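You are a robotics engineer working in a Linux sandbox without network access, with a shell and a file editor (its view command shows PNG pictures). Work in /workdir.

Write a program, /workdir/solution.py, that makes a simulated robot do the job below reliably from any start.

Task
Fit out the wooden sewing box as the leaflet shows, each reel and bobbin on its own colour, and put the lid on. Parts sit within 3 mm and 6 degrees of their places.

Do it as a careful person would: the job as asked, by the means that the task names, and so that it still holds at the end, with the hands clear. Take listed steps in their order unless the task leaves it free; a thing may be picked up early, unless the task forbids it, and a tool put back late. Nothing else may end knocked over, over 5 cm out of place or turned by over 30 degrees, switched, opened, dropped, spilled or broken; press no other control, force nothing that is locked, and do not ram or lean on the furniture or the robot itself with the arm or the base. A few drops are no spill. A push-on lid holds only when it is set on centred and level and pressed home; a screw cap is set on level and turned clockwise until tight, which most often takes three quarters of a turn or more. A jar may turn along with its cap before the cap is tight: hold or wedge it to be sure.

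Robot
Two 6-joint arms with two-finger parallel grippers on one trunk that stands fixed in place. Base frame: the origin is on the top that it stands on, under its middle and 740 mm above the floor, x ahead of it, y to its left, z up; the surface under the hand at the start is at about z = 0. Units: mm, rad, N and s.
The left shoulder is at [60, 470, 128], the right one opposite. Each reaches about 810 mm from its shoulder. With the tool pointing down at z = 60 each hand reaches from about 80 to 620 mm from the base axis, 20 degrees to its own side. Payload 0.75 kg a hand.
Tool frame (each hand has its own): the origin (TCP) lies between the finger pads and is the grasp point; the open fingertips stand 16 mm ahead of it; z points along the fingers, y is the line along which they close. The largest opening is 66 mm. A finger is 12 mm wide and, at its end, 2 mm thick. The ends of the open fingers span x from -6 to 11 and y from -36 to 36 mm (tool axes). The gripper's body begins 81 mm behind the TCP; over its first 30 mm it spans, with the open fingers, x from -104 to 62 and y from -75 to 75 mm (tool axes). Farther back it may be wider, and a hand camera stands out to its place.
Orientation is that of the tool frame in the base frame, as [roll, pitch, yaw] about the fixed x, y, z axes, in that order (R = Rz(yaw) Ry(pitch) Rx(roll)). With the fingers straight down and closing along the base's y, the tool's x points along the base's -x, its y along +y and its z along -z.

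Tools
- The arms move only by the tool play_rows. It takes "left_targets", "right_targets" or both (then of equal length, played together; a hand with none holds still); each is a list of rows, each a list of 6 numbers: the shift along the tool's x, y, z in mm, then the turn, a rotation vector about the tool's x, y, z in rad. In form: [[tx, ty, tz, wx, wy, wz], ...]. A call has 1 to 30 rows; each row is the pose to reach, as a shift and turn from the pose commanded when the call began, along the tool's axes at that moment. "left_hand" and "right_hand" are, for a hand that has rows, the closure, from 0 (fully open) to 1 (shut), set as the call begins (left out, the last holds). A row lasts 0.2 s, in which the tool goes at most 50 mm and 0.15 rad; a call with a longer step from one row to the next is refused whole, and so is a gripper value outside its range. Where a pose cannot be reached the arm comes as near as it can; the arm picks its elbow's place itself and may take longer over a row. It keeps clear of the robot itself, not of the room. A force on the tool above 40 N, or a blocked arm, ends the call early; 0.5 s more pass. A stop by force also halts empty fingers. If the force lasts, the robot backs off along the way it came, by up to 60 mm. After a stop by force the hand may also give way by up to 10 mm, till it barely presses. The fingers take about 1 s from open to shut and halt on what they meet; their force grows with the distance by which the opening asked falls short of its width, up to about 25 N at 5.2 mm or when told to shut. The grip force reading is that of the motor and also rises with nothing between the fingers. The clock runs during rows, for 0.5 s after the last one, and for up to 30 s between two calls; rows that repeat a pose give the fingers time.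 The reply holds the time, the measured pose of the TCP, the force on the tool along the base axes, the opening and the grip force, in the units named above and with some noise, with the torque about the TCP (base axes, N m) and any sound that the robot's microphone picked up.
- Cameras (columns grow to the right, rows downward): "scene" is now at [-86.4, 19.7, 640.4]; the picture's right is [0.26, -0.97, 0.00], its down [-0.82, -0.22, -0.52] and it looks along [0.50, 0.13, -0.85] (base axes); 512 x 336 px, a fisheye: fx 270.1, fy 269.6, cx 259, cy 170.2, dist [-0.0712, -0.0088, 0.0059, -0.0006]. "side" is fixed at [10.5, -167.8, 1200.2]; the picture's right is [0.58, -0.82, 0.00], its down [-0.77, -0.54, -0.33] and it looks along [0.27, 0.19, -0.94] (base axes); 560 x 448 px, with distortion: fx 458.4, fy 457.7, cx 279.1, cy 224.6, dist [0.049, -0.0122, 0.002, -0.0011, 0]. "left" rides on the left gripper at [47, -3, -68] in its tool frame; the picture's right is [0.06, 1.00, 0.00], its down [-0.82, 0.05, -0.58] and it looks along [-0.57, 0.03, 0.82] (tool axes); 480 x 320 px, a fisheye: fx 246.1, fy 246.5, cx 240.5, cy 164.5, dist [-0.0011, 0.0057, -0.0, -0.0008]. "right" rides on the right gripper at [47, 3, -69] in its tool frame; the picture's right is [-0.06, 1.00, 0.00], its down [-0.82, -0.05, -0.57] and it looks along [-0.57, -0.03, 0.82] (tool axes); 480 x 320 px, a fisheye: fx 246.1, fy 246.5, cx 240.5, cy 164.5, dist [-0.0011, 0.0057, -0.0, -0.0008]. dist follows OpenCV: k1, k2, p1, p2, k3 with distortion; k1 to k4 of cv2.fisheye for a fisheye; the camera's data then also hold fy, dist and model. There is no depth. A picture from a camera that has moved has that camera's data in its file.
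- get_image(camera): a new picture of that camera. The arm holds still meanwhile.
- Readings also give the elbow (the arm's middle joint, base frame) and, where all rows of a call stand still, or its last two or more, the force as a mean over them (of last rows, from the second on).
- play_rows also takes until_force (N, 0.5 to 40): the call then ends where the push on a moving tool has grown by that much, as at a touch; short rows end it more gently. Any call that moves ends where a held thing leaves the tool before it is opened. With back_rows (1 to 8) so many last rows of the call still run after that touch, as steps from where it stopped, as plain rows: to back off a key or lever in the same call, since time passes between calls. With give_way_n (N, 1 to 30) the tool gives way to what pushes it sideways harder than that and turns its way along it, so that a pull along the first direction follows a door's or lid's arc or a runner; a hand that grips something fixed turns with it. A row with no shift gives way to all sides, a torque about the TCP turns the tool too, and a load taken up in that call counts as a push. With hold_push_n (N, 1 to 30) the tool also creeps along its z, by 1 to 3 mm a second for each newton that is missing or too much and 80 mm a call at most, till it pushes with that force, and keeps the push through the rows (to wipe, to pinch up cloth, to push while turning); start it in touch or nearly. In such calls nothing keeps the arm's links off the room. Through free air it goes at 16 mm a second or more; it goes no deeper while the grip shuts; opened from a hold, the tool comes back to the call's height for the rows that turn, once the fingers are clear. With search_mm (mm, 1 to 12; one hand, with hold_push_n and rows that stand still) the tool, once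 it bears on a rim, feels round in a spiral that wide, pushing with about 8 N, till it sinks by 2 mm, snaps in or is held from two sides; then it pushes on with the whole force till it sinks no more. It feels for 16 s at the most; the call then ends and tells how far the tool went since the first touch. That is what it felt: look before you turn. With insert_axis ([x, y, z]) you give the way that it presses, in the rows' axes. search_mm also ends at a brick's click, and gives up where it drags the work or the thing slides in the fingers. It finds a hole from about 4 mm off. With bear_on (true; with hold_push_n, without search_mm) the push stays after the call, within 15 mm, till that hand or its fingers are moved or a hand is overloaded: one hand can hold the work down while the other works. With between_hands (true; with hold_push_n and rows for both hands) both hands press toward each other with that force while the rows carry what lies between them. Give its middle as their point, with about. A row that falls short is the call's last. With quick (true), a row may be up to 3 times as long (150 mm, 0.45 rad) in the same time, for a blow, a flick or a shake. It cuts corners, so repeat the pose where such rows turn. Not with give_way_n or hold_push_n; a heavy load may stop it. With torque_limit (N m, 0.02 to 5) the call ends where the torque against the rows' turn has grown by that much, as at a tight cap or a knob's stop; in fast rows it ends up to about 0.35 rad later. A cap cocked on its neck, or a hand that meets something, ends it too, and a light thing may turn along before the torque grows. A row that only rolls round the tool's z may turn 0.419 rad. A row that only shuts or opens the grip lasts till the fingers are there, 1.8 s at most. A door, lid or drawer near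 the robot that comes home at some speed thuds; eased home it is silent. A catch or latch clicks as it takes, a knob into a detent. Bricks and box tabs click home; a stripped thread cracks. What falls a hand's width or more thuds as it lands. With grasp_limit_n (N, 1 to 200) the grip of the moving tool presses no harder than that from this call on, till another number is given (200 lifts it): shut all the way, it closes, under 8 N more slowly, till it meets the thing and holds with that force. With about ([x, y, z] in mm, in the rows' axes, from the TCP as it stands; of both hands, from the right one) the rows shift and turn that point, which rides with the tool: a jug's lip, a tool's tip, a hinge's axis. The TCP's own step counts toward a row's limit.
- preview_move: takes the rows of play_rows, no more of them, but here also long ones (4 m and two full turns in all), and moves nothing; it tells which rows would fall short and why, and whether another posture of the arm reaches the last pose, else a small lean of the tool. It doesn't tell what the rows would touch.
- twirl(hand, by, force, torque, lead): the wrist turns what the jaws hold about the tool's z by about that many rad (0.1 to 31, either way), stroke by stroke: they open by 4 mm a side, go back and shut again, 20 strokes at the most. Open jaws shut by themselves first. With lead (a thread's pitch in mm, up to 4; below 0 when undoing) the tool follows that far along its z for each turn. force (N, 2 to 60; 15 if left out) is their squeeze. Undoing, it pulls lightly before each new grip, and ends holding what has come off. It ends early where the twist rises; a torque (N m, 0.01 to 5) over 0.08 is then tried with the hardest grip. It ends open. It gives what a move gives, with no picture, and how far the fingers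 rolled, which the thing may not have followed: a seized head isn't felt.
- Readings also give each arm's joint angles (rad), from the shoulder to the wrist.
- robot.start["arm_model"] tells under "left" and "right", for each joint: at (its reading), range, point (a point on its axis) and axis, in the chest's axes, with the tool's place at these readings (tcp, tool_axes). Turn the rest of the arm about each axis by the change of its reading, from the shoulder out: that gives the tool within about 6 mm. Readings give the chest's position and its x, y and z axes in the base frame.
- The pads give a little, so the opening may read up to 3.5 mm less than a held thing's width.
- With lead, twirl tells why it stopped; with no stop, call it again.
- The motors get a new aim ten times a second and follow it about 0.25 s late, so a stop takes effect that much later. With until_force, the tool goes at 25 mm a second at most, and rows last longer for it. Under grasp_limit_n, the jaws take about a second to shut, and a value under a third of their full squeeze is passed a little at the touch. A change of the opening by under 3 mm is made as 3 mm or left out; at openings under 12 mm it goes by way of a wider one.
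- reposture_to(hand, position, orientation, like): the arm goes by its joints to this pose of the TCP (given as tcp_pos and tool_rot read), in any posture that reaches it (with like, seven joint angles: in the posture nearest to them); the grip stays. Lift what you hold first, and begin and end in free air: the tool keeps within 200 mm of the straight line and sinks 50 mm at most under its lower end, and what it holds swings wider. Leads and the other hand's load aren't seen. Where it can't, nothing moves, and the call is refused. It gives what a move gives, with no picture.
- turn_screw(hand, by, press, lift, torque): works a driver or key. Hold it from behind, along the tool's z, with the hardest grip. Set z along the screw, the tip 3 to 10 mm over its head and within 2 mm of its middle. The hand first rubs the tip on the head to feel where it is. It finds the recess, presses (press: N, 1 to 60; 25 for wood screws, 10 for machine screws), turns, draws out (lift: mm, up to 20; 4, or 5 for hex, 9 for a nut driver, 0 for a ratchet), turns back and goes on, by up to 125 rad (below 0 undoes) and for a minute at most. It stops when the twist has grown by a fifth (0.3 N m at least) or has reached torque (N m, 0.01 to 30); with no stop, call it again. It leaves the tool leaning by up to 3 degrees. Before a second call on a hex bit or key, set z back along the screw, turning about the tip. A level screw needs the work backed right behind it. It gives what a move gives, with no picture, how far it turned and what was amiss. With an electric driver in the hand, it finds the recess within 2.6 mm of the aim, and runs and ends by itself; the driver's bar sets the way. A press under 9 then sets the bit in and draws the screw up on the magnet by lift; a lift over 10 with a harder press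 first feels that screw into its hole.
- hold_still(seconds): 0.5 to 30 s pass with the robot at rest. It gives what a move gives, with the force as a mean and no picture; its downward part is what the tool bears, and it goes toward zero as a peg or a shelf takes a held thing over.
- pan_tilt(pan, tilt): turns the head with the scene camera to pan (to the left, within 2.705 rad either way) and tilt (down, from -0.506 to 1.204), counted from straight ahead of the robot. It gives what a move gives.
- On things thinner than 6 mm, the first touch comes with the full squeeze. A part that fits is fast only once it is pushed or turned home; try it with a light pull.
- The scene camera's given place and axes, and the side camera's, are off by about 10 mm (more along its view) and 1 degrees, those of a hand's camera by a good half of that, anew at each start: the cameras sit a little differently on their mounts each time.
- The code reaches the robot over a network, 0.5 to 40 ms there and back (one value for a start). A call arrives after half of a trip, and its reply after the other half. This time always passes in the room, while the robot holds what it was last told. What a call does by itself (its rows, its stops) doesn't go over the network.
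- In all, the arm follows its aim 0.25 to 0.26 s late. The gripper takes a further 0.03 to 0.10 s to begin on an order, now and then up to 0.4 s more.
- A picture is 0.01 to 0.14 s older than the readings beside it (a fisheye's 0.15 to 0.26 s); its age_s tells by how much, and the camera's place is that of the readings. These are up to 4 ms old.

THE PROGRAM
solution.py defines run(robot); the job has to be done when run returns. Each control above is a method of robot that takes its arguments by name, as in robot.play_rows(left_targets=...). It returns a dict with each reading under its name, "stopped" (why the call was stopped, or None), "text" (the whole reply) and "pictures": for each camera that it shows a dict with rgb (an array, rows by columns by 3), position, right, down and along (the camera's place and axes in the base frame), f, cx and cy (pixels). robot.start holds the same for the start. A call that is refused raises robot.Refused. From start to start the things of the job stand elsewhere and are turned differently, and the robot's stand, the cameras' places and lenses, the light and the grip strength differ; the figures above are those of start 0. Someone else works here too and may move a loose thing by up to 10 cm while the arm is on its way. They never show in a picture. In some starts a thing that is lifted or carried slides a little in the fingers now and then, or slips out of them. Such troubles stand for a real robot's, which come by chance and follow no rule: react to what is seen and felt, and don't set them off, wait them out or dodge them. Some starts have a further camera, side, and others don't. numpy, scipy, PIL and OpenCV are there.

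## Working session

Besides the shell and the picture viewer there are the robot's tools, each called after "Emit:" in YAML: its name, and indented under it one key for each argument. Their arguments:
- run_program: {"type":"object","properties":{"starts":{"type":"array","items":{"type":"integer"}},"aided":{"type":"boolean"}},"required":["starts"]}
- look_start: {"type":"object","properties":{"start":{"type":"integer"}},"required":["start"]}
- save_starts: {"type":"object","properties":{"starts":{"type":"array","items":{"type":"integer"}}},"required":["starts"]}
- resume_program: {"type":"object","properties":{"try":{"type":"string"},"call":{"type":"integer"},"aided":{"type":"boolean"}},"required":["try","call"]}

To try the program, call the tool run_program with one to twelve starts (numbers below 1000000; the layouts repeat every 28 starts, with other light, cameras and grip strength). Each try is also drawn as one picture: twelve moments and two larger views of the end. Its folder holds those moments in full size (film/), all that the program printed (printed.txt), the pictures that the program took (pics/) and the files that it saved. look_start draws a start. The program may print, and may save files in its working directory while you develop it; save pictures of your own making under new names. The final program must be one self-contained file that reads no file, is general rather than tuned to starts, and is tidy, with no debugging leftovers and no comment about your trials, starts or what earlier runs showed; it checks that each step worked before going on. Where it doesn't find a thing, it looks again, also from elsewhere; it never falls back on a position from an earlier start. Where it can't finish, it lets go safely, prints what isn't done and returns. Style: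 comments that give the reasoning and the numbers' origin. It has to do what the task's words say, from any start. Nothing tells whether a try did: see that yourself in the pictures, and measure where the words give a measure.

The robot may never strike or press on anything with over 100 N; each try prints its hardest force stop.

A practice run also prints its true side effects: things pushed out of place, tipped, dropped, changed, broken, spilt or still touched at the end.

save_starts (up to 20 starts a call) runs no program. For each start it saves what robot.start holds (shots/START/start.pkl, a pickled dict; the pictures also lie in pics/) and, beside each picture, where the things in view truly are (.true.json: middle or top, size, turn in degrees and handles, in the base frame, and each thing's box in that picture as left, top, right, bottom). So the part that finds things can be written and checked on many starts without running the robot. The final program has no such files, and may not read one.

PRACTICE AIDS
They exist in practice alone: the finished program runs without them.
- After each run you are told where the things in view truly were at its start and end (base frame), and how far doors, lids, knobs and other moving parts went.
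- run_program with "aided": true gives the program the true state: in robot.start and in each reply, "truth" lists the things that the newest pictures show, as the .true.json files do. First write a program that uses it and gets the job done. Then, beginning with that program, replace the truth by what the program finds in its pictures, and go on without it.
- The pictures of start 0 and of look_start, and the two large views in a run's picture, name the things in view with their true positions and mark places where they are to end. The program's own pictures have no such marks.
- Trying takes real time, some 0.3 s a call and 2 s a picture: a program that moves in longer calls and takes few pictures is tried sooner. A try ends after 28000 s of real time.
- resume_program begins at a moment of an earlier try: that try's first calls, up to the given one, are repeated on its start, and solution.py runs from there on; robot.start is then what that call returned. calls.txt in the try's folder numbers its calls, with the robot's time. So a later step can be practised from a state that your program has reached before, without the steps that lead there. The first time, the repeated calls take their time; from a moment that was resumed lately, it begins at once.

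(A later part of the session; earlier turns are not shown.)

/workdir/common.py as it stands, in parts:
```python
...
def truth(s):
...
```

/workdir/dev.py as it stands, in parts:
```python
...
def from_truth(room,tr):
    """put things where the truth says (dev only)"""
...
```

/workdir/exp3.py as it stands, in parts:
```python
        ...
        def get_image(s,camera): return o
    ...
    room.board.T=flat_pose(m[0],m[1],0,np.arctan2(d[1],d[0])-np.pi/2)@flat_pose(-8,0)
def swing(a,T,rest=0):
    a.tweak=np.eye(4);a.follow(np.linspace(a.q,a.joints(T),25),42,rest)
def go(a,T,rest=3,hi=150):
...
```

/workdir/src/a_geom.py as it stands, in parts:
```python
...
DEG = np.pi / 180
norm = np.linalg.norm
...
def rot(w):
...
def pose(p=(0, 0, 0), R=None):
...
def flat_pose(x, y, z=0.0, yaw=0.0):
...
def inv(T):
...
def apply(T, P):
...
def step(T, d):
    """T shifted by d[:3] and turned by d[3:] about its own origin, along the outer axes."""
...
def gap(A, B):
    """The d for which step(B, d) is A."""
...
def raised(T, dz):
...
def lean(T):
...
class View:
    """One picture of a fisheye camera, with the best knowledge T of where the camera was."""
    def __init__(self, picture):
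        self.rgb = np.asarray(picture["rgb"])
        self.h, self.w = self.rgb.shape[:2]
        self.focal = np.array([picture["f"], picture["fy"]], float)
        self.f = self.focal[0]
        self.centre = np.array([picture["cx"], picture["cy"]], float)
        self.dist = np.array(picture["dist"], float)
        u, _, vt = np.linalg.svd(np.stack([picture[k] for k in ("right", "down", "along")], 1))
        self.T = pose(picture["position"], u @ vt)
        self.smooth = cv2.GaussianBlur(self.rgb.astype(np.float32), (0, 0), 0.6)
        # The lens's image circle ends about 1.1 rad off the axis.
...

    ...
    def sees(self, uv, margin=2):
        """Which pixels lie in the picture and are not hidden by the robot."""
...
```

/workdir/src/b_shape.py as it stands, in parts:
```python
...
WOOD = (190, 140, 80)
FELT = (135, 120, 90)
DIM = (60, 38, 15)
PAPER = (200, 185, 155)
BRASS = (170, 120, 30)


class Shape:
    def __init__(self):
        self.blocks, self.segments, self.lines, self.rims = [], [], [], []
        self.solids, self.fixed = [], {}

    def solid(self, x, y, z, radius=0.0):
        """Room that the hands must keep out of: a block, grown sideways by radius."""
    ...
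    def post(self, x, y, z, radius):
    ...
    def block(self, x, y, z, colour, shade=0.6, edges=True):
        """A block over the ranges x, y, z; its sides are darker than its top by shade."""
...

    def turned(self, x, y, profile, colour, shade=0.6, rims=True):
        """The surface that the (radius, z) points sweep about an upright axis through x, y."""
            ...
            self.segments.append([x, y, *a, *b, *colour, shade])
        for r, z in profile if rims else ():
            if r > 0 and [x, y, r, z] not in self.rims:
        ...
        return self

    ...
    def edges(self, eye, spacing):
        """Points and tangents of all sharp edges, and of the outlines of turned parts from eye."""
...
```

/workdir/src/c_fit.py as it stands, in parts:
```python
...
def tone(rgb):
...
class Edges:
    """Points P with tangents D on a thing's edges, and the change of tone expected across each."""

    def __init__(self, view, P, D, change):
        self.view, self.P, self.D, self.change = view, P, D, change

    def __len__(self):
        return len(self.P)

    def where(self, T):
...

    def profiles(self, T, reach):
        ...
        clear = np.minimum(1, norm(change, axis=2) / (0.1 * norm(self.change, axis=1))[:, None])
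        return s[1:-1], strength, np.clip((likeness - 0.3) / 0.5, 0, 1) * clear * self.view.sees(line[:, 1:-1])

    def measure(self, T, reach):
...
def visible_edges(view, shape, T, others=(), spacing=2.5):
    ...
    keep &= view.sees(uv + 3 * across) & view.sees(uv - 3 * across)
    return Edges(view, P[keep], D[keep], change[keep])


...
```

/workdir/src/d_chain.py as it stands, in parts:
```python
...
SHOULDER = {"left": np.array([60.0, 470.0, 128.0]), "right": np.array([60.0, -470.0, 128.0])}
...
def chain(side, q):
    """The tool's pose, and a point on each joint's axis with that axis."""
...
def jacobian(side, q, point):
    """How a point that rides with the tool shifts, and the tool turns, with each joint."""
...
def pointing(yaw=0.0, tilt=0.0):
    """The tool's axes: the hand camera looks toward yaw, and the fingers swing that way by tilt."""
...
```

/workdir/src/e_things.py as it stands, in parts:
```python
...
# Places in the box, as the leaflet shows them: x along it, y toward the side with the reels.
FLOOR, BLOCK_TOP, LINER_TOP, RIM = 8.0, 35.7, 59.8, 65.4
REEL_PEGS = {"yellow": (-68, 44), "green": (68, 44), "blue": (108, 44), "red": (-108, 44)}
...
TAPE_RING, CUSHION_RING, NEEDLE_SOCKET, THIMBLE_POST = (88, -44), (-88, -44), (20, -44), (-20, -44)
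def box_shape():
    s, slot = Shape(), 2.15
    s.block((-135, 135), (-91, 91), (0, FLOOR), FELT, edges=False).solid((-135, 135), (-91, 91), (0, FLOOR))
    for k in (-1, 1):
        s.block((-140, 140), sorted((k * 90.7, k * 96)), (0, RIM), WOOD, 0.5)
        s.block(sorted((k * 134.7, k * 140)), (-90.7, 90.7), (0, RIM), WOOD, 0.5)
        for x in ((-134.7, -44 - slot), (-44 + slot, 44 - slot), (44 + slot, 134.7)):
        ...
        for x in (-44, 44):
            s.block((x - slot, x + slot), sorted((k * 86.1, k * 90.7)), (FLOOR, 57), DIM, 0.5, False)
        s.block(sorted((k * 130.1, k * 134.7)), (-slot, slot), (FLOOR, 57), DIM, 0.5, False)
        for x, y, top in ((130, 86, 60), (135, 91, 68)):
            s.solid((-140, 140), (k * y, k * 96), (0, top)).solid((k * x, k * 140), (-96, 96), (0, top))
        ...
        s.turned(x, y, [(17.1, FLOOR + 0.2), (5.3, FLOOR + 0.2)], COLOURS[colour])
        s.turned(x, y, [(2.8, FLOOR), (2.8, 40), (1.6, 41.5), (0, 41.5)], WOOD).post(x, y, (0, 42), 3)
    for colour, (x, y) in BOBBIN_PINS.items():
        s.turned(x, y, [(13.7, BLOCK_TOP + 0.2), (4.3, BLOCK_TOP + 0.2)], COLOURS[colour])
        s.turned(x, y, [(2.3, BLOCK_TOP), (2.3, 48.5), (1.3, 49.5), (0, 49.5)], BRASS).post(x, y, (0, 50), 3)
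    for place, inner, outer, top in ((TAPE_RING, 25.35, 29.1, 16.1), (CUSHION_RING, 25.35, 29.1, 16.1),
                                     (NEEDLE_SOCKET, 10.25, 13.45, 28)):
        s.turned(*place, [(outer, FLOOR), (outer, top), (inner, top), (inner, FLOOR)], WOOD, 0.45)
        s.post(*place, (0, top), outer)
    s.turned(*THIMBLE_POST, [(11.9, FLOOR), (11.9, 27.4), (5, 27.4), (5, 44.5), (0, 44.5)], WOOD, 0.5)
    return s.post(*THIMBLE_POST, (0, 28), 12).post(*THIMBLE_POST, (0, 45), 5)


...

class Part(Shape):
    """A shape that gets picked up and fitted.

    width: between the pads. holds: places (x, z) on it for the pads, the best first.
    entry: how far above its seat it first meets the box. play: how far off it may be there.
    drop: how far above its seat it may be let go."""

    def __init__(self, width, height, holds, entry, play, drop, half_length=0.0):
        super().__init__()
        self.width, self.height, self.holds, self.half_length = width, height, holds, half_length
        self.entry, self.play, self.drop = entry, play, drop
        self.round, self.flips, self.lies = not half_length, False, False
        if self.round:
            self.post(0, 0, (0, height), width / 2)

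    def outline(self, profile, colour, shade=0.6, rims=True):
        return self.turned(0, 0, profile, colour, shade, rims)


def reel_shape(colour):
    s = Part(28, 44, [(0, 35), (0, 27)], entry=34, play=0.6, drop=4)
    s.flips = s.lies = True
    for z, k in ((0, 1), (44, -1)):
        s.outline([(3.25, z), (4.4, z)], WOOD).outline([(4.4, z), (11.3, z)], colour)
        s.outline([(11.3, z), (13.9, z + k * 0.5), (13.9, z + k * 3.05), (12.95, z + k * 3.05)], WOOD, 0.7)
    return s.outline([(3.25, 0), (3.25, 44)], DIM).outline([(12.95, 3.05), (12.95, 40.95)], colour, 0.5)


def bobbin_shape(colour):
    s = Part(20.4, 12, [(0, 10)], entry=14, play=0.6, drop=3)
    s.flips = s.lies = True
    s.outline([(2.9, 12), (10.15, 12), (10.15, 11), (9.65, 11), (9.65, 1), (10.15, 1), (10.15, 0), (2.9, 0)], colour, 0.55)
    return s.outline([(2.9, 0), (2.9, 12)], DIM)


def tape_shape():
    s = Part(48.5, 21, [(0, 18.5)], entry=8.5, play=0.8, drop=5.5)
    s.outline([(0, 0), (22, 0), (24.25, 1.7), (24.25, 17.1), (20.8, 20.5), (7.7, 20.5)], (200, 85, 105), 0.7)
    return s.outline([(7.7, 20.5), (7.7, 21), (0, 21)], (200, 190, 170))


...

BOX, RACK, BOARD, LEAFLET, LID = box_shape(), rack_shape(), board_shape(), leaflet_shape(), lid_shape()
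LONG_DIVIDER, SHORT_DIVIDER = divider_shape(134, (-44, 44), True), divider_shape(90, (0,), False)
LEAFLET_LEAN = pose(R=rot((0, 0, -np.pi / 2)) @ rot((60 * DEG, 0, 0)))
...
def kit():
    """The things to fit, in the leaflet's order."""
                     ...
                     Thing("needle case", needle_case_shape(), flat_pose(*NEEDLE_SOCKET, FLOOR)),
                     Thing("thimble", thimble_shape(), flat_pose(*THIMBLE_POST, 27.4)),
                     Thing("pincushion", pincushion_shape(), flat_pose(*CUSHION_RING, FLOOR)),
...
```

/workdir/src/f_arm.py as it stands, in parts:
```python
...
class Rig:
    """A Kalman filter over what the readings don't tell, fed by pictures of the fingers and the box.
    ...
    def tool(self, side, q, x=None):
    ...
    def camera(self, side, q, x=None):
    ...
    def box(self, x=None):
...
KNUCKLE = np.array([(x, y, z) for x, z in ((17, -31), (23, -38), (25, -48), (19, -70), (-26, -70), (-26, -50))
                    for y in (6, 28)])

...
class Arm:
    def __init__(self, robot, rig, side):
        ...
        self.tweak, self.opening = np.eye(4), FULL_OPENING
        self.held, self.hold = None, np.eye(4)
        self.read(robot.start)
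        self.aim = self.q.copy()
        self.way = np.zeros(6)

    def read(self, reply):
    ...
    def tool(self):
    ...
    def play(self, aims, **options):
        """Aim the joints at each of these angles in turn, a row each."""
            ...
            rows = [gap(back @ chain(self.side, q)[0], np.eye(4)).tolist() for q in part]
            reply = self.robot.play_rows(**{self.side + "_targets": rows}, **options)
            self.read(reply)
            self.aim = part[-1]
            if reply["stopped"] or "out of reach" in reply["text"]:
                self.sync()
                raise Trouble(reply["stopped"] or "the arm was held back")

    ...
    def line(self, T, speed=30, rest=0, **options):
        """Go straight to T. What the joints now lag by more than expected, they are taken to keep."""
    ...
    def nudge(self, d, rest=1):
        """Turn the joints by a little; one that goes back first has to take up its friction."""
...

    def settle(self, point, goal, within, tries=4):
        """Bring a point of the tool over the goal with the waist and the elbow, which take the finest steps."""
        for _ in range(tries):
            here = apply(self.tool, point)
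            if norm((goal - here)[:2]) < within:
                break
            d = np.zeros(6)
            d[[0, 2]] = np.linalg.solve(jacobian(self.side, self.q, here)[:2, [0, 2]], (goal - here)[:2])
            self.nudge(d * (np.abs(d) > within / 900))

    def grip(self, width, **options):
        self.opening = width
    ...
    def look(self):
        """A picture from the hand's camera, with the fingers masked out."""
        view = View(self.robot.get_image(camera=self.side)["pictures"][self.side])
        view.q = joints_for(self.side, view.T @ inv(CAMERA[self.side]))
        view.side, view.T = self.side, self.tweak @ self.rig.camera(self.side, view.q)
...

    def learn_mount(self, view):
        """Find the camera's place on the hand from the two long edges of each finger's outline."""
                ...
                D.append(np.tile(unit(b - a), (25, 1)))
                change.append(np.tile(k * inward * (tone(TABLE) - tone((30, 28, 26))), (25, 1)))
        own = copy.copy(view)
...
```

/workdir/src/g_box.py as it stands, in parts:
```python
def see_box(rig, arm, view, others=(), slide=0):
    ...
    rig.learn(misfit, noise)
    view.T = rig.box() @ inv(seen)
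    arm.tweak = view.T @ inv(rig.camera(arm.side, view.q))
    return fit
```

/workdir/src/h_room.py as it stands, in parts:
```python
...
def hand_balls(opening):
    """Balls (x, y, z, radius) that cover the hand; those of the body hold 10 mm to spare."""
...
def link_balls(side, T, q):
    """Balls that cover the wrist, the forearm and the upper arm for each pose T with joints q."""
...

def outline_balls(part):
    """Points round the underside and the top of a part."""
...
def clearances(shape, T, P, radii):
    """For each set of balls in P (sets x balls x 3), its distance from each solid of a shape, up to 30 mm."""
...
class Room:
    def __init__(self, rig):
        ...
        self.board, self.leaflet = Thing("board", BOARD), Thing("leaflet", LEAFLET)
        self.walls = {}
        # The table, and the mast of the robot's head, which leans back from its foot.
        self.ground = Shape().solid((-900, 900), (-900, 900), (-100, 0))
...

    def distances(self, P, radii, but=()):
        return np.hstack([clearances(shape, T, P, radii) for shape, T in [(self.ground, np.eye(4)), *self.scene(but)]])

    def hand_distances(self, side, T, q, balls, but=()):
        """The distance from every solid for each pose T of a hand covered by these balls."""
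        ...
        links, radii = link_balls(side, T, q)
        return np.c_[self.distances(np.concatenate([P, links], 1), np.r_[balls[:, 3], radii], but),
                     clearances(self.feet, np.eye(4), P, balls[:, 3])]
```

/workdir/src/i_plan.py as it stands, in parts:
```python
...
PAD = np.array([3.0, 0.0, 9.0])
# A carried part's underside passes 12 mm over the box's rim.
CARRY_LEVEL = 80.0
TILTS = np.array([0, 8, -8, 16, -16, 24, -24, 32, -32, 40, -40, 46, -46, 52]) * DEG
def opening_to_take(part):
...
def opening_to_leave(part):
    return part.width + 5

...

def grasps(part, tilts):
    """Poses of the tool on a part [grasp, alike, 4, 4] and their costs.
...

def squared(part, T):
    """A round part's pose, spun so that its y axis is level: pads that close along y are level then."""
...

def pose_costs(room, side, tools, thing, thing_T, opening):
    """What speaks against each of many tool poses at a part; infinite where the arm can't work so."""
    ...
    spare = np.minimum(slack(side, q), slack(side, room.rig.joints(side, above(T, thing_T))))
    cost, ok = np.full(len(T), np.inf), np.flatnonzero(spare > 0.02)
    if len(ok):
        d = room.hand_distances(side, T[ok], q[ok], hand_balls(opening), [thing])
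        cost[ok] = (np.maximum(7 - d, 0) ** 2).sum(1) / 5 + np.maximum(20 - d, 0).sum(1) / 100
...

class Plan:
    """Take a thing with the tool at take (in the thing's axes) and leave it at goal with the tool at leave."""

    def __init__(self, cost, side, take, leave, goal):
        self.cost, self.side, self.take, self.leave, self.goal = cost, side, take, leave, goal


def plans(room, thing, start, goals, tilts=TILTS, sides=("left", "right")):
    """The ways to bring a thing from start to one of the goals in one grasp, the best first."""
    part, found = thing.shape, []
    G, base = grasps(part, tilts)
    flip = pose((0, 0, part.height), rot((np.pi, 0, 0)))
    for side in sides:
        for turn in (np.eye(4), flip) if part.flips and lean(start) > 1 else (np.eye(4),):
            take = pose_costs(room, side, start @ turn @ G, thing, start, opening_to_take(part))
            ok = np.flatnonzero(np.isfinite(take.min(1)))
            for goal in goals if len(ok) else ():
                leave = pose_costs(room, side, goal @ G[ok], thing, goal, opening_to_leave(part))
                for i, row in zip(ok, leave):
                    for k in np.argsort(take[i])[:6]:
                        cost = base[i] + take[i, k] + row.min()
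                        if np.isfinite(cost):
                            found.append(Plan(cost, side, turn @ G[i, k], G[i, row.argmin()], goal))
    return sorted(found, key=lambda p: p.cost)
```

View /workdir/tmp/a.png

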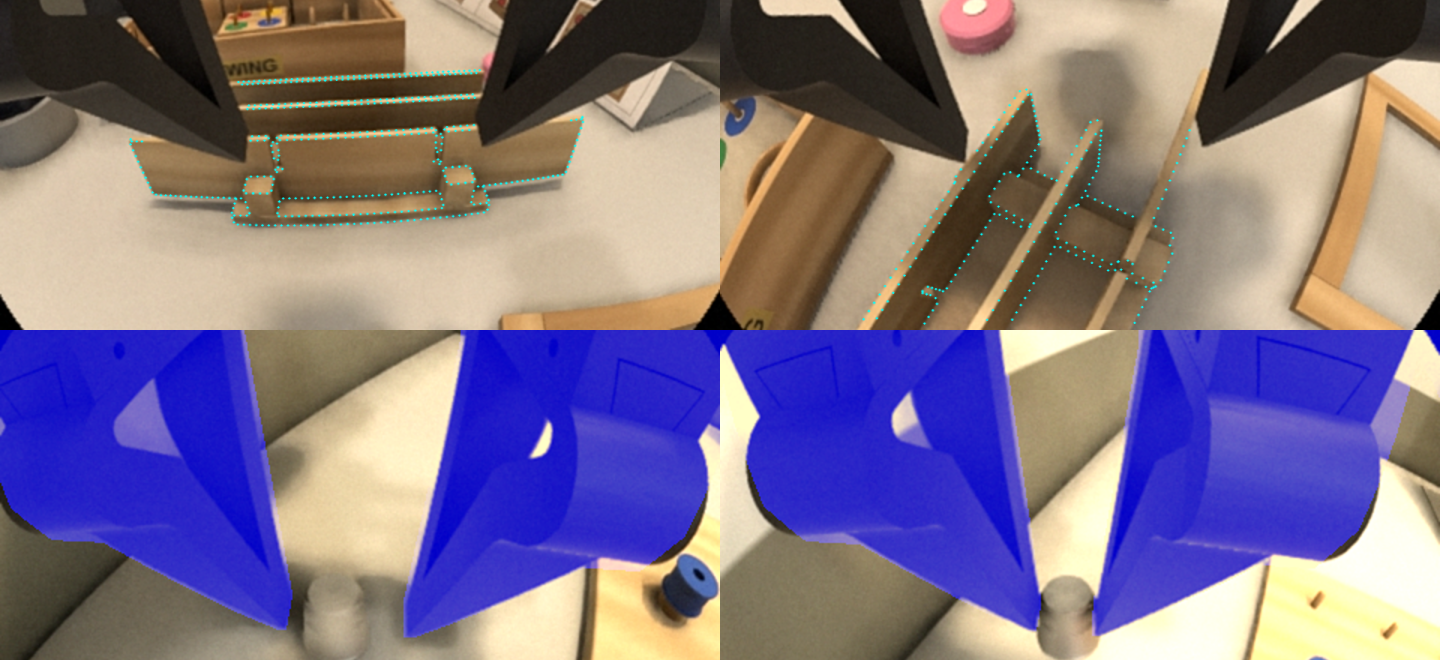

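```bash
cd /workdir; python - <<'E'
s=open('src/e_things.py').read()
def rep(a,b,n=1):
    global s
    assert s.count(a)>=1,a
    s=s.replace(a,b)
rep("FLOOR, BLOCK_TOP, LINER_TOP, RIM = 8.0, 35.7, 59.8, 65.4","FLOOR, BLOCK_TOP, POST_TOP, LINER_TOP, RIM = 10.3, 38.0, 29.7, 62.1, 67.7")
rep("(k * 90.7, k * 96)), (0, RIM)","(k * 90.7, k * 96)), (2.7, RIM)");rep("(-90.7, 90.7), (0, RIM)","(-90.7, 90.7), (2.7, RIM)")
rep("s.block((-135, 135), (-91, 91), (0, FLOOR), FELT","s.block((-135, 135), (-91, 91), (2.7, FLOOR), FELT")
rep("(FLOOR, 57)","(FLOOR, 59)");rep("((130, 86, 60), (135, 91, 68))","((130, 86, LINER_TOP), (135, 91, RIM))")
rep("(2.8, 40), (1.6, 41.5), (0, 41.5)], WOOD).post(x, y, (0, 42), 3)","(2.8, 42.3), (1.6, 43.8), (0, 43.8)], WOOD).post(x, y, (0, 44), 3)")
rep("(2.3, 48.5), (1.3, 49.5), (0, 49.5)], BRASS).post(x, y, (0, 50), 3)","(2.3, 50.8), (1.3, 51.8), (0, 51.8)], BRASS).post(x, y, (0, 52), 3)")
rep("29.1, 16.1)","29.1, 18.4)");rep("13.45, 28)","13.45, 30.3)")
rep("(11.9, 27.4), (5, 27.4), (5, 44.5), (0, 44.5)]","(11.9, POST_TOP), (5, POST_TOP), (5, 46.8), (0, 46.8)]")
rep("post(*THIMBLE_POST, (0, 28), 12).post(*THIMBLE_POST, (0, 45), 5)","post(*THIMBLE_POST, (0, POST_TOP), 12).post(*THIMBLE_POST, (0, 47), 5)")
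rep("flat_pose(*THIMBLE_POST, 27.4)","flat_pose(*THIMBLE_POST, POST_TOP)")
a=s.index("class Part(Shape)");b=s.index("BOX, RACK, BOARD")
s=s[:a]+'''class Part(Shape):
    """A shape that gets picked up and fitted.

    width: between the pads. holds: places (x, z) on it for the pads, the best first.
    entry: how far above its seat it first meets the box, and at what height it is surely in.
    drop: how far above its seat it is let go."""

    def __init__(self, width, height, holds, entry, drop, half_length=0.0):
        super().__init__()
        self.width, self.height, self.holds, self.half_length = width, height, holds, half_length
        self.entry, self.drop = entry, drop
        self.round, self.flips = not half_length, False
        if self.round:
            self.post(0, 0, (0, height), width / 2)

    def outline(self, profile, colour, shade=0.6):
        return self.turned(0, 0, profile, colour, shade)


def reel_shape(colour):
    s = Part(28, 44, [(0, 35), (0, 27)], entry=(33.5, 30), drop=3)
    s.flips = True
    for z, k in ((0, 1), (44, -1)):
        s.outline([(3.25, z), (4.4, z)], WOOD).outline([(4.4, z), (11.3, z)], colour)
        s.outline([(11.3, z), (13.9, z + k * 0.5), (13.9, z + k * 3.05), (12.95, z + k * 3.05)], WOOD, 0.7)
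    return s.outline([(3.25, 0), (3.25, 44)], DIM).outline([(12.95, 3.05), (12.95, 40.95)], colour, 0.5)


def bobbin_shape(colour):
    s = Part(20.4, 12, [(0, 10)], entry=(13.8, 9.5), drop=3)
    s.flips = True
    s.outline([(2.9, 12), (10.15, 12), (10.15, 11), (9.65, 11), (9.65, 1), (10.15, 1)], colour, 0.6)
    return s.outline([(10.15, 1), (10.15, 0), (2.9, 0)], colour, 0.4).outline([(2.9, 0), (2.9, 12)], DIM)


def tape_shape():
    s = Part(48.5, 21, [(0, 18.5)], entry=(8.1, 7.5), drop=5.5)
    s.outline([(0, 0), (22, 0), (24.25, 1.7), (24.25, 17.1), (20.8, 20.5), (7.7, 20.5)], (200, 85, 105), 0.7)
    return s.outline([(7.7, 20.5), (7.7, 21), (0, 21)], (200, 190, 170))


def needle_case_shape():
    s, brown = Part(17.5, 50.5, [(0, 40), (0, 31)], entry=(20, 15), drop=3), (85, 50, 28)
    s.outline([(0, 0), (7.3, 0), (8.6, 1.5), (8.6, 31), (8.75, 31)], brown, 0.7)
    s.outline([(8.75, 31), (8.75, 34)], BRASS, 0.8)
    return s.outline([(8.75, 34), (8.75, 45.8), (7.3, 49), (0, 50.5)], brown, 0.7)


def thimble_shape():
    s = Part(18, 22, [(0, 14)], entry=(17, 11), drop=2)
    s.shiny = True
    s.outline([(8.3, 0), (9.6, 0), (9.5, 2), (6.5, 20.8), (0, 22)], (150, 138, 130), 0.7)
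    return s.outline([(8.3, 0), (5.5, 20)], (90, 82, 76))


def pincushion_shape():
    s = Part(48.6, 34.5, [(0, 19.5)], entry=(8.1, 7.5), drop=5)
    s.outline([(0, 0), (12, 0), (17.5, 2.5), (21, 5.5), (23, 9), (24.3, 14), (24.3, 18), (23.6, 22), (22, 27),
               (19.5, 30), (16.5, 32), (12, 33.7), (7.1, 34.5)], (140, 30, 30), 0.8)
    return s.outline([(7.1, 34.5), (0, 34.5)], (45, 90, 45))


def divider_shape(half_length, notches, notched_above):
    holds = [(x, 36.5) for x in (0, -20, 20, -35, 35, -55, 55, -66, 66) if not notched_above or abs(abs(x) - 44) > 15]
    s, colour = Part(4, 44, holds, entry=(57.5, 48), drop=2, half_length=half_length), (185, 150, 100)
    whole, cut = ((0, 22), (22, 44)) if notched_above else ((22, 44), (0, 22))
    s.block((-half_length, half_length), (-2, 2), whole, colour, 0.55)
    ends = [-half_length, *[x + k * 2.3 for x in notches for k in (-1, 1)], half_length]
    for x in zip(ends[::2], ends[1::2]):
        s.block(x, (-2, 2), cut, colour, 0.55)
    return s.solid((-half_length, half_length), (-2, 2), (0, 44))


def lid_shape():
    s, colour = Part(28, 36, [(0, 26)], entry=(6, 2), drop=0, half_length=134), (200, 150, 90)
    for k in (-1, 1):
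        s.block((-134, 134), sorted((k * 69.9, k * 89.8)), (0, 7), colour, 0.5)
        s.block(sorted((k * 114, k * 134)), (-69.9, 69.9), (0, 7), colour, 0.5)
    s.block((-11, 11), (-69.9, 69.9), (0, 7), colour, 0.5).solid((-134, 134), (-90, 90), (0, 7)).post(0, 0, (0, 37), 14)
    return s.outline([(7, 7), (7, 13.2), (12.4, 19), (14.1, 24), (13.9, 29), (11.2, 34.2), (0, 36)], (75, 45, 28), 0.8)


'''+s[b:]
rep("divider_shape(134, (-44, 44), True), divider_shape(90, (0,), False)","divider_shape(133.8, (-44, 44), True), divider_shape(89.8, (0,), False)")
open('src/e_things.py','w').write(s)

s=open('src/b_shape.py').read()
rep("def turned(self, x, y, profile, colour, shade=0.6, rims=True):","def turned(self, x, y, profile, colour, shade=0.6):")
rep("for r, z in profile if rims else ():","for r, z in profile:")
rep("self.solids, self.fixed = [], {}","self.solids, self.fixed, self.shiny = [], {}, False")
open('src/b_shape.py','w').write(s)

s=open('src/c_fit.py').read()
rep('''and the change of tone expected across each."""

    def __init__(self, view, P, D, change):
        self.view, self.P, self.D, self.change = view, P, D, change
''','''and the change of tone expected across each.

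    A shiny thing mirrors what is round it, so that any clear change will do for its edges."""

    def __init__(self, view, P, D, change, shiny=False):
        self.view, self.P, self.D, self.change, self.shiny = view, P, D, change, shiny
''')
rep('''        return s[1:-1], strength, np.clip((likeness - 0.3) / 0.5, 0, 1) * clear * self.view.sees(line[:, 1:-1])
''','''        good = np.clip(strength / 0.03 - 0.3, 0, 1) if self.shiny else np.clip((likeness - 0.3) / 0.5, 0, 1) * clear
        return s[1:-1], strength, good * self.view.sees(line[:, 1:-1])
''')
rep("return Edges(view, P[keep], D[keep], change[keep])","return Edges(view, P[keep], D[keep], change[keep], shape.shiny)")
open('src/c_fit.py','w').write(s)

s=open('src/f_arm.py').read()
rep("for y in (6, 28)])","for y in (6, 30)])")
rep('''    def swing(self''','''    def swing(self''') if 'def swing' in s else None
rep('''    def settle(self, point, goal, within, tries=4):
        """Bring a point of the tool over the goal with the waist and the elbow, which take the finest steps."""
        for _ in range(tries):
            here = apply(self.tool, point)
            if norm((goal - here)[:2]) < within:
                break
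            d = np.zeros(6)
            d[[0, 2]] = np.linalg.solve(jacobian(self.side, self.q, here)[:2, [0, 2]], (goal - here)[:2])
            self.nudge(d * (np.abs(d) > within / 900))
''','''    def settle(self, frame, goal, within, half_length=0.0):
        """Bring a frame that rides with the tool over the goal, and a long thing in line with it.

        The waist and the elbow do it, as they take the finest steps, and the last joint for the turn."""
        rows, joints = ([0, 1, 5], [0, 2, 5]) if half_length else ([0, 1], [0, 2])
        for _ in range(5):
            here = self.tool @ frame
            miss, d = gap(goal, here), np.zeros(6)
            if max(norm(miss[:2]), abs(miss[5]) * half_length) < within:
                break
            d[joints] = np.linalg.solve(jacobian(self.side, self.q, here[:3, 3])[np.ix_(rows, joints)], miss[rows])
            self.nudge(d * (np.abs(d) > within / np.array([900, 900, 900, 900, 900, 300])))

    def dip(self, frame, depth):
        """Lower a frame by turning the shoulder alone: no other joint then adds an error."""
        start = (self.tool @ frame)[:3, 3]
        rate = jacobian(self.side, self.q, start)[2, 1]
        self.nudge(np.eye(6)[1] * depth / 2 / -rate, rest=0)
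        for _ in range(2):
            left = depth - start[2] + (self.tool @ frame)[2, 3]
            if left > 1:
                self.nudge(np.eye(6)[1] * min(left, 6) / -rate)

    def lower(self, T):
        """Go down to T in stages, so that it presses with 15 N at most if something is in the way."""
        start = self.tool
        d = gap(T, start)
        n = int(norm(d[:3]) / 14) + 1
        for k in range(1, n + 1):
            self.line(step(start, d * k / n), 8, rest=1)
            if self.tool[2, 3] > start[2, 3] + d[2] * k / n + 6:
                break
''')
rep('''            reply = self.robot.play_rows(**{self.side + "_targets": rows}, **options)
            self.read(reply)
            self.aim = part[-1]
''','''            reply = self.robot.play_rows(**{self.side + "_targets": rows}, **options)
            self.read(reply)
            # A picture is up to 0.26 s old and the arm 0.25 s late: three still rows make up for that.
            same = [np.array_equal(q, part[-1]) for q in [self.aim, *part]]
            self.aim, self.rested = part[-1], sum(same) - 1 + (self.rested if all(same) else 0)
''')
rep("        self.way = np.zeros(6)\n","        self.way, self.rested = np.zeros(6), 3\n")
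rep('''        view = View(self.robot.get_image(camera=self.side)["pictures"][self.side])
''','''        if self.rested < 3:
            self.play([self.aim] * (3 - self.rested))
        view = View(self.robot.get_image(camera=self.side)["pictures"][self.side])
''')
rep('''    def grip(self, width''','''    def reaches(self, T):
        """Whether the robot would let the tool go straight to T: it keeps the arm off its own parts."""
        row = gap(inv(chain(self.side, self.aim)[0]) @ chain(self.side, self.joints(T))[0], np.eye(4))
        return "short by" not in self.robot.preview_move(**{self.side + "_targets": [row.tolist()]})["text"]

    def grip(self, width''')
rep('''    def learn_mount(self''','''    def figure(self):
        """The arm as a shape in the tool's axes, for the other arm to see and to keep clear of."""
        s, black = Shape(), (35, 33, 31)
        for k in (-1, 1):
            for h0, h1 in ((0, 10), (10, 22), (22, 36), (36, 50), (50, 90)):
                h = min(h1, 55)
                size = (-2 - 0.365 * h, 9 + 0.2 * h), sorted((k * self.width / 2, k * (self.width / 2 + 2 + 0.45 * h)))
                s.block(*size, (17 - h1, 17 - h0), black, 1, False).solid(*size, (17 - h1, 17 - h0))
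        for size in (((-30, 30), (-76, 76), (-118, -80)), ((20, 64), (-20, 20), (-110, -62)),
                     ((-105, 45), (-35, 35), (-165, -92)), ((-35, 35), (-35, 35), (-235, -160))):
            s.block(*size, black, 1, False).solid(*size)
        T = self.tool
        for x, y, z in apply(inv(T), link_balls(self.side, T[None], self.q[None])[0][0]):
            s.post(x, y, (z - 40, z + 40), 40)
        return s, T

    def learn_mount(self''')
open('src/f_arm.py','w').write(s)

s=open('src/h_room.py').read()
rep('''    def distances(self, P, radii, but=()):
        return np.hstack([clearances(shape, T, P, radii) for shape, T in [(self.ground, np.eye(4)), *self.scene(but)]])

    def hand_distances(self, side, T, q, balls, but=()):''','''    def distances(self, P, radii, but=(), more=()):
        scene = [(self.ground, np.eye(4)), *self.scene(but), *more]
        return np.hstack([clearances(shape, T, P, radii) for shape, T in scene])

    def hand_distances(self, side, T, q, balls, but=(), more=()):''')
rep("np.r_[balls[:, 3], radii], but),","np.r_[balls[:, 3], radii], but, more),")
rep("        self.walls = {}\n","        self.walls, self.refused = {}, []\n")
open('src/h_room.py','w').write(s)

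s=open('src/i_plan.py').read()
rep("CARRY_LEVEL = 80.0","CARRY_LEVEL = RIM + 12")
rep("return part.width + 5","return part.width + 4")
rep('''def pose_costs(room, side, tools, thing, thing_T, opening):''','''def pose_costs(room, side, tools, thing, thing_T, opening, more=()):''')
rep("hand_balls(opening), [thing])","hand_balls(opening), [thing], more)")
rep('''    cost, ok = np.full(len(T), np.inf)''','''    for refused_side, refused in room.refused:
        alike = (norm(T[:, :3, 3] - refused[:3, 3], axis=1) < 20) & (norm(T[:, :3, :3] - refused[:3, :3], axis=(1, 2)) < 0.4)
        spare[alike & (side == refused_side)] = -1
    cost, ok = np.full(len(T), np.inf)''')
open('src/i_plan.py','w').write(s)
E
sed -n 1,40p runs/009_start22/printed.txt | cut -c1-300 | head -5; grep -rn "preview" explib*.py tmp/*.py | head -5; grep -h -i "short by" -r runs/*/printed.txt | head -3 | cut -c1-500
```

```text
0.98
0.92
left (1783, np.float64(0.83), np.float64(7.0)) [ 0.05  0.05 -0.02]
left (1855, np.float64(0.87), np.float64(3.3)) [-0.16 -0.24  0.06]
left (1853, np.float64(0.82), np.float64(3.6)) [ 0.32  0.   -0.37]
{'stopped': None, 'text': 'left hand would fall short: row 2 (row 2: the arm is stretched; short by 378.0 mm and 0.0 rad; no clear posture reaches the last pose from here)', 'left hand would fall short': 'row 2 (row 2: the arm is stretched; short by 378.0 mm and 0.0 rad; no clear posture reaches the last pose from here)', 'pictures': {}}
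{'stopped': None, 'text': 'left hand would fall short: row 2 (row 2: the arm is stretched; short by 378.0 mm and 0.0 rad; no clear posture reaches the last pose from here)', 'left hand would fall short': 'row 2 (row 2: the arm is stretched; short by 378.0 mm and 0.0 rad; no clear posture reaches the last pose from here)', 'pictures': {}}
left hand out of reach, approached as far as the arm can: row 3 (row 3: the arm would meet the robot's body; short by 9.0 mm and 0.07 rad)
```

```bash
cd /workdir; python - <<'E'
s=open('src/f_arm.py').read()
def rep(a,b):
    global s
    assert s.count(a)>=1,a
    s=s.replace(a,b)
a=s.index("    def figure(self)");b=s.index("    def learn_mount(self")
s=s[:a]+s[b:]
rep("        self.held, self.hold = None, np.eye(4)\n","        # What the hand holds, and that thing's pose in the tool's axes: now, and as first measured.\n        self.held, self.hold, self.first_hold = None, np.eye(4), np.eye(4)\n")
open('src/f_arm.py','w').write(s)

s=open('src/h_room.py').read()
rep('''def outline_balls(part):''','''def arm_figure(side, T, q, opening):
    """An arm with its tool at T as a shape, for the other arm to see and to keep clear of."""
    s, sizes = Shape(), [((-30, 30), (-76, 76), (-118, -80)), ((20, 64), (-20, 20), (-110, -62)),
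                         ((-105, 45), (-35, 35), (-165, -92)), ((-35, 35), (-35, 35), (-235, -160))]
    for low, high in ((0, 10), (10, 22), (22, 36), (36, 50), (50, 90)):
        h = min(high, 55)
        sizes += [((-2 - 0.365 * h, 9 + 0.2 * h), sorted((k * opening / 2, k * (opening / 2 + 2 + 0.45 * h))),
                   (17 - high, 17 - low)) for k in (-1, 1)]
    for size in sizes:
        s.block(*size, BLACK, 1, False).solid(*size)
    for x, y, z in apply(inv(T), link_balls(side, T[None], q[None])[0][0]):
        s.post(x, y, (z - 40, z + 40), 40)
    return s, T


def outline_balls(part):''')
open('src/h_room.py','w').write(s)
s=open('src/b_shape.py').read()
rep("BRASS = (170, 120, 30)\n","BRASS = (170, 120, 30)\nBLACK = (32, 30, 28)\n")
open('src/b_shape.py','w').write(s)
s=open('src/f_arm.py').read()
rep("tone((30, 28, 26))","tone(BLACK)")
open('src/f_arm.py','w').write(s)

s=open('src/g_box.py').read()
rep('''    view.T = rig.box() @ inv(seen)
    arm.tweak = view.T @ inv(rig.camera(arm.side, view.q))
    return fit
''','''    view.box_seen = seen
    anchor(rig, arm, view)
    return fit


def anchor(rig, arm, view):
    """Near the box, the picture tells better where the hand is than the calibration does."""
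    if view.box_seen is not None:
        view.T = rig.box() @ inv(view.box_seen)
        arm.tweak = view.T @ inv(rig.camera(arm.side, view.q))
''')
open('src/g_box.py','w').write(s)
s=open('src/a_geom.py').read()
rep('''        self.smooth = cv2''','''        self.box_seen = None
        self.smooth = cv2''')
open('src/a_geom.py','w').write(s)

s=open('src/i_plan.py').read()
a=s.index("def grasps(part");b=s.index("def squared(")
s=s[:a]+'''def grasps(part, holds=None, tilts=TILTS):
    """Poses of the tool on a part [grasp, alike, 4, 4] and their costs.

    Poses that are alike differ by a turn of the part that makes no difference to it."""
    if part.round:
        spins = [np.arange(24) * np.pi / 12]
    else:
        spins = [(a, a + np.pi) for a in (np.arange(12) * np.pi / 12 if part is LID else (0,))]
    poses, costs = [], []
    for rank, (x, z) in enumerate(holds or part.holds):
        for tilt in tilts:
            R = pointing(0, tilt)
            for alike in spins:
                poses.append([flat_pose(0, 0, 0, a) @ pose((x, 0, z) - R @ PAD, R) for a in alike])
                # The camera measures a held part best from a little to the side.
                costs.append(12 * (tilt - 3 * DEG) ** 2 * (2 if tilt < 0 else 1) + (abs(x) / 25 if x else rank))
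    return np.array(poses), np.array(costs)


'''+s[b:]
a=s.index("class Plan:")
s=s[:a]+'''class Plan:
    """Take a thing with the tool at take (in the thing's axes), and bring it to goal with the tool at leave.

    There it is fitted in its "seat", set on the "table", or passed to the other "hand"."""

    def __init__(self, cost, side, take, leave, goal, onto):
        self.cost, self.side, self.take, self.leave, self.goal, self.onto = cost, side, take, leave, goal, onto


def plans(room, thing, start, goals, onto, sides=("left", "right"), more=(), **kinds):
    """The ways to bring a thing from start to one of the goals in one grasp, the best first."""
    part, found = thing.shape, []
    G, base = grasps(part, **kinds)
    flip = pose((0, 0, part.height), rot((np.pi, 0, 0)))
    for side in sides:
        for turn in (np.eye(4), flip) if part.flips and lean(start) > 1 else (np.eye(4),):
            take = pose_costs(room, side, start @ turn @ G, thing, start, opening_to_take(part), more)
            ok = np.flatnonzero(np.isfinite(take.min(1)))
            for goal in goals if len(ok) else ():
                leave = pose_costs(room, side, goal @ G[ok], thing, goal, opening_to_leave(part))
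                for i, row in zip(ok, leave):
                    k = take[i].argmin()
                    found += [Plan(base[i] + take[i, k] + row[j], side, turn @ G[i, k], G[i, j], goal, onto)
                              for j in np.argsort(row)[:2] if np.isfinite(row[j])]
    return sorted(found, key=lambda p: p.cost)


def seat_goal(room, thing):
    return raised(room.rig.box() @ thing.seat, thing.shape.drop)


def cheapest(options):
    return options[0].cost if options else np.inf


def free_spots(room, thing, sides, count):
    """Places on the table with room for the hand round them, which these arms reach at their ease."""
    spots = np.array([(x, y, 30.0) for x in range(140, 480, 20) for y in range(-320, 500, 20)])
    room_left = room.distances(spots[:, None], np.array([40.0]), [thing])[:, 1:].min(1)
    cost = np.where(room_left > thing.shape.width / 2 - 10, (30 - room_left) / 10, np.inf)
    for side in sides:
        cost += np.maximum(np.abs(norm((spots - SHOULDER[side])[:, :2], axis=1) - 390) - 70, 0) / 25
    chosen = []
    while len(chosen) < count and np.isfinite(cost.min()):
        chosen.append(spots[cost.argmin(), :2])
        cost[norm(spots[:, :2] - chosen[-1], axis=1) < 55] = np.inf
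    return chosen


def by_table(room, thing, start, side, count=6):
    """The best first move for standing a round part on the table, from where this arm can seat it."""
    best, seat = None, [seat_goal(room, thing)]
    goals = [flat_pose(*p) for p in free_spots(room, thing, {side, "left" if start[1, 3] > 0 else "right"}, count)]
    firsts = plans(room, thing, start, goals, "table")
    for goal in goals:
        first = next((p for p in firsts if p.goal is goal), None)
        if first and (best is None or first.cost < best.cost):
            first.cost += cheapest(plans(room, thing, goal, seat, "seat", [side])) + 6
            best = first if best is None or first.cost < best.cost else best
    return [best] if best and np.isfinite(best.cost) else []


def by_turning(room, thing, start):
    """The best move for laying a lying part down where, and pointing so that, it can be stood up."""
    part, side = thing.shape, "left" if start[1, 3] > -30 else "right"
    spots, goals = free_spots(room, thing, [side], 3), []
    for p in spots:
        for yaw in np.arange(8) * np.pi / 4:
            goal = flat_pose(*p, part.width / 2, yaw) @ pose((-part.height / 2, 0, 0), rot((0, np.pi / 2, 0)))
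            goals.append((cheapest(plans(room, thing, goal, [flat_pose(*p)], "table", [side], tilts=TILTS[-5:])), goal))
    goals = [goal for cost, goal in sorted(goals, key=lambda g: g[0])[:6] if np.isfinite(cost)]
    return plans(room, thing, start, goals, "table", holds=[(0, part.height / 2)], tilts=np.r_[np.pi / 2 + TILTS, -np.pi / 2 + TILTS])


def by_hand(room, thing, start, side):
    """The best first move for passing a divider in the air to the arm on this side."""
    part, giver, best = thing.shape, "left" if side == "right" else "right", None
    goals = [flat_pose(x, 0, CARRY_LEVEL + 20, np.pi / 2) for x in (260, 330, 400)]
    ends = [(k * (part.half_length - 22), part.holds[0][1]) for k in (-1, 1)]
    firsts = plans(room, thing, start, goals, "hand", [giver], holds=ends)
    # The giver has to lean well away toward its own side, to leave room for the taker.
    for first in sorted(firsts, key=lambda p: p.cost - 0.2 * abs(apply(p.goal @ p.leave, (0, 0, -100))[1]))[:14]:
        T = first.goal @ first.leave
        figure = arm_figure(giver, T, room.rig.joints(giver, T), opening_to_leave(part))
        first.cost += cheapest(plans(room, thing, first.goal, [seat_goal(room, thing)], "seat", [side], [figure]))
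        best = first if best is None or first.cost < best.cost else best
    return [best] if best and np.isfinite(best.cost) else []


def next_move(room, thing):
    """The best next move that brings a thing toward its seat, or None."""
    part, start, seat = thing.shape, squared(thing.shape, thing.T), seat_goal(room, thing)
    options = plans(room, thing, start, [seat], "seat")[:1]
    G, base = grasps(part)
    for side in SHOULDER:
        # A second grasp is a risk of its own: it pays only if it eases the seating by much.
        ease = (pose_costs(room, side, seat @ G, thing, seat, opening_to_leave(part)).min(1) + base).min()
        if ease + 10 < cheapest(options) and part is not LID:
            options += by_table(room, thing, start, side) if part.round else by_hand(room, thing, start, side)
            options.sort(key=lambda p: p.cost)
    if not options and part.round and lean(start) > 1:
        options = by_turning(room, thing, start)
    return options[0] if options else None


'''
open('src/i_plan.py','w').write(s)
E
cat > tmp/pl1.py <<'E'
from dev import *
import sys
for s in map(int,sys.argv[1:]):
    rig=Rig();room=Room(rig);from_truth(room,truth(s));room.kit[-1].T=flat_pose(350,-400,0,1)
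    room.leaflet.T=flat_pose(545,50)@LEAFLET_LEAN
    out=[];t0=time.time()
    for th in room.kit:
        o=''
        for k in range(3):
            p=next_move(room,th)
            if p is None: o+='NONE';break
            o+='%s%.0f/%d'%(p.side[0],p.cost,round(np.arctan2(-p.leave[2,0],-p.leave[2,2])/-DEG))
            if p.onto=='seat': break
            o+='>'+p.onto[0]+'>';th.T=p.goal
            if p.onto=='hand': break
        out.append(o);th.seated=True
    print(s,' '.join(out),round(time.time()-t0),flush=True)
E
(./py tmp/pl1.py $(seq 0 13) > tmp/o1.txt &  ./py tmp/pl1.py $(seq 14 27) > tmp/o2.txt; wait); cat tmp/o1.txt tmp/o2.txt
```

```text
0 r8/-16>h> r8/-24 r1/-8 l1/-8 l0/0 l0/0 l3/-16 l3/0 l3/0 l3/0 l3/0 r20/-16>t>l13/-16 l0/0 l2/-8 l15/-16 r1/-16 7
1 r3/0 r7/-16>h> r1/0 l1/0 l0/-8 l1/-16 l0/0 l3/0 l3/0 l3/0 l3/0 l15/-16 l0/0 l1/0 l16/8 r0/-8 7
2 r4/0 r4/-24 r2/-16 l0/0 l1/-8 l2/-16 l1/0 l3/0 l3/0 l3/0 l3/0 l14/-16 l0/-8 l1/0 l12/-16 r0/-8 6
3 r3/0 r1/-8 r1/0 l0/0 l4/-32 l3/-24 l0/0 l4/0 l3/0 l3/0 l3/0 l15/-16 l1/-8 NONE l22/-32>t>l12/-16 r0/0 7
4 r3/0 r7/-24>h> r1/-8 l0/0 l0/0 l1/-16 l1/-8 l3/0 l3/0 l3/0 l3/0 l13/-16 l0/-8 l1/0 l16/8 r0/-8 7
5 r3/0 r2/-8 r1/0 l0/0 l6/-32 l27/-74>t>l14/-46>t>r0/0 l0/0 l3/0 l3/0 l3/0 l3/0 l14/-16 l1/-16 l2/-8 l14/-16 r0/0 12
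6 r3/0 r2/-8 r1/0 l0/0 l1/-16 l2/-24 l0/0 l3/0 l3/0 l3/0 l3/0 l14/-16 l2/-16 l3/-8 l13/-16 r0/-8 6
7 r4/-16 r5/-16 r3/-16 l1/-8 l2/-8 l3/-16 l1/-16 l4/0 l5/0 l5/-16 l3/0 l22/0>t>r16/-16 NONE r8/-32 l17/-16 r1/-16 7
8 r4/-8 r2/-8 r8/-16>h> l0/0 l3/-24 l5/-32 r1/-8 l6/-16 l3/0 l5/0 l5/0 l17/-16 l0/0 l1/0 l12/-16 r1/-16 6
9 r3/-8 r2/-8 r1/0 l3/-24 l0/0 l1/-8 l5/-32 l4/0 l5/-16 l3/0 l6/0 l13/-16 l0/-8 l2/-8 l16/-16 r0/-8 5
10 r3/0 r1/0 r1/0 l9/-24 l18/-46>t>r3/-24 l5/-24 l5/-32 l6/-16 l4/-8 l5/-8 l7/-24 l13/-16 NONE l1/0 l19/8 r0/0 8
11 r4/-16 r2/-8 r7/-8 l18/-46>t>r4/-24 l3/-24 l3/-16 l7/-32 l8/-24 l6/-16 l6/-16 l8/-24 l14/-16 l0/-8 l1/0 l15/-16 r2/-16 7
12 r3/0 r7/-32 r1/-8 l0/0 l1/-16 l2/-24 l1/0 l3/0 l3/0 l3/0 l3/0 l13/-16 l0/0 l2/-8 l15/-16 r1/-16 5
13 r3/0 r9/-24 r1/-8 l3/-24 l0/0 l0/0 l4/-24 l3/0 l5/8 l3/0 l4/0 l13/-16 l1/-16 l3/-16 NONE r1/-16 5
14 r3/0 r9/-24>h> r1/-8 l0/0 l0/0 l16/-46>t>l1/-8 l0/0 l3/0 l3/0 l3/0 l3/0 l13/-16 l1/-16 l2/-8 l12/-16 r0/-8 10
15 r3/0 r8/-24 r1/0 l0/-8 l1/-16 l19/-66>t>l16/-46 NONE l3/0 l3/0 l3/0 l3/0 l13/-16 l0/0 l1/0 l16/8 r0/-8 11
16 r3/-8 r1/-8 r1/0 l1/0 l0/0 l0/0 l1/-16 l3/0 l3/0 l3/0 l3/0 l13/-16 NONE l1/0 l12/-16 r0/0 6
17 r6/0 r3/-16 r1/-8 l3/-24 l0/0 l1/0 l5/-32 l3/0 l5/-16 l3/0 l6/0 l13/-16 l0/0 l2/-8 l17/-16 r1/-16 5
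18 r3/0 r2/-8 r1/0 l0/0 l1/-16 l2/-24 l8/-32 l3/0 l3/0 l3/0 l3/0 l14/-16 l1/-16 l7/-24 l22/-32>t>r13/-16 r0/0 7
19 r3/0 r7/-24 r1/0 l21/-52>t>l0/0 l2/-16 l1/-16 l0/0 l3/0 l3/0 l3/0 l3/0 l13/-16 NONE l1/0 l13/-16 r0/-8 9
20 r3/-8 r1/0 r2/-8 l6/-16 l2/-16 l3/-8 l6/-24 l7/-24 l6/-16 l6/0 l7/-24 l13/-16 l0/0 l1/0 l14/-16 r1/-8 5
21 r4/-8 r1/-8 r5/-16 l0/0 l2/-16 l4/-24 l1/0 l5/0 l3/0 l4/0 l3/0 l16/-16 l0/-8 NONE l12/-16 r1/-8 6
22 r3/0 r1/0 r1/0 l0/0 l0/-8 l1/-16 l30/46>t>l1/-8 l3/0 l3/0 l3/0 l3/0 r30/-52>t>r13/-16 l1/-16 l2/-8 l12/-16 r0/0 9
23 r4/-16 r10/-16>h> r2/-16 l0/0 l1/-8 NONE l0/0 l3/0 l3/0 l4/0 l3/0 l16/-16 l3/-24 l5/-8 l13/-16 r1/-16 8
24 r4/-8 r2/-8 r7/-24>h> l5/-8 l17/-52>t>l1/-16 l1/-8 l5/-24 l7/-16 l6/-16 l5/0 l7/-24 l13/-16 l0/0 l1/0 l14/-16 r1/-16 8
25 r3/0 r1/-8 r4/-8 l1/-16 l2/-16 l3/-24 l1/-16 l5/0 l3/0 l4/0 l4/0 l15/-16 l0/0 l1/0 l12/-16 r0/-8 6
26 r3/0 r3/-8 r1/0 l0/0 l22/40>t>l1/-16 l16/-46 l0/0 l4/0 l3/0 l3/0 l3/0 l24/-24>t>l13/-16 l0/-8 l1/0 l28/-40>t>l16/8 r0/0 13
27 r3/0 r1/0 r2/-8 l2/-8 l0/0 l1/-8 l3/-16 l4/0 l4/0 l3/0 l6/0 l13/-16 l0/-8 l1/0 l12/-16 r0/0 6
```

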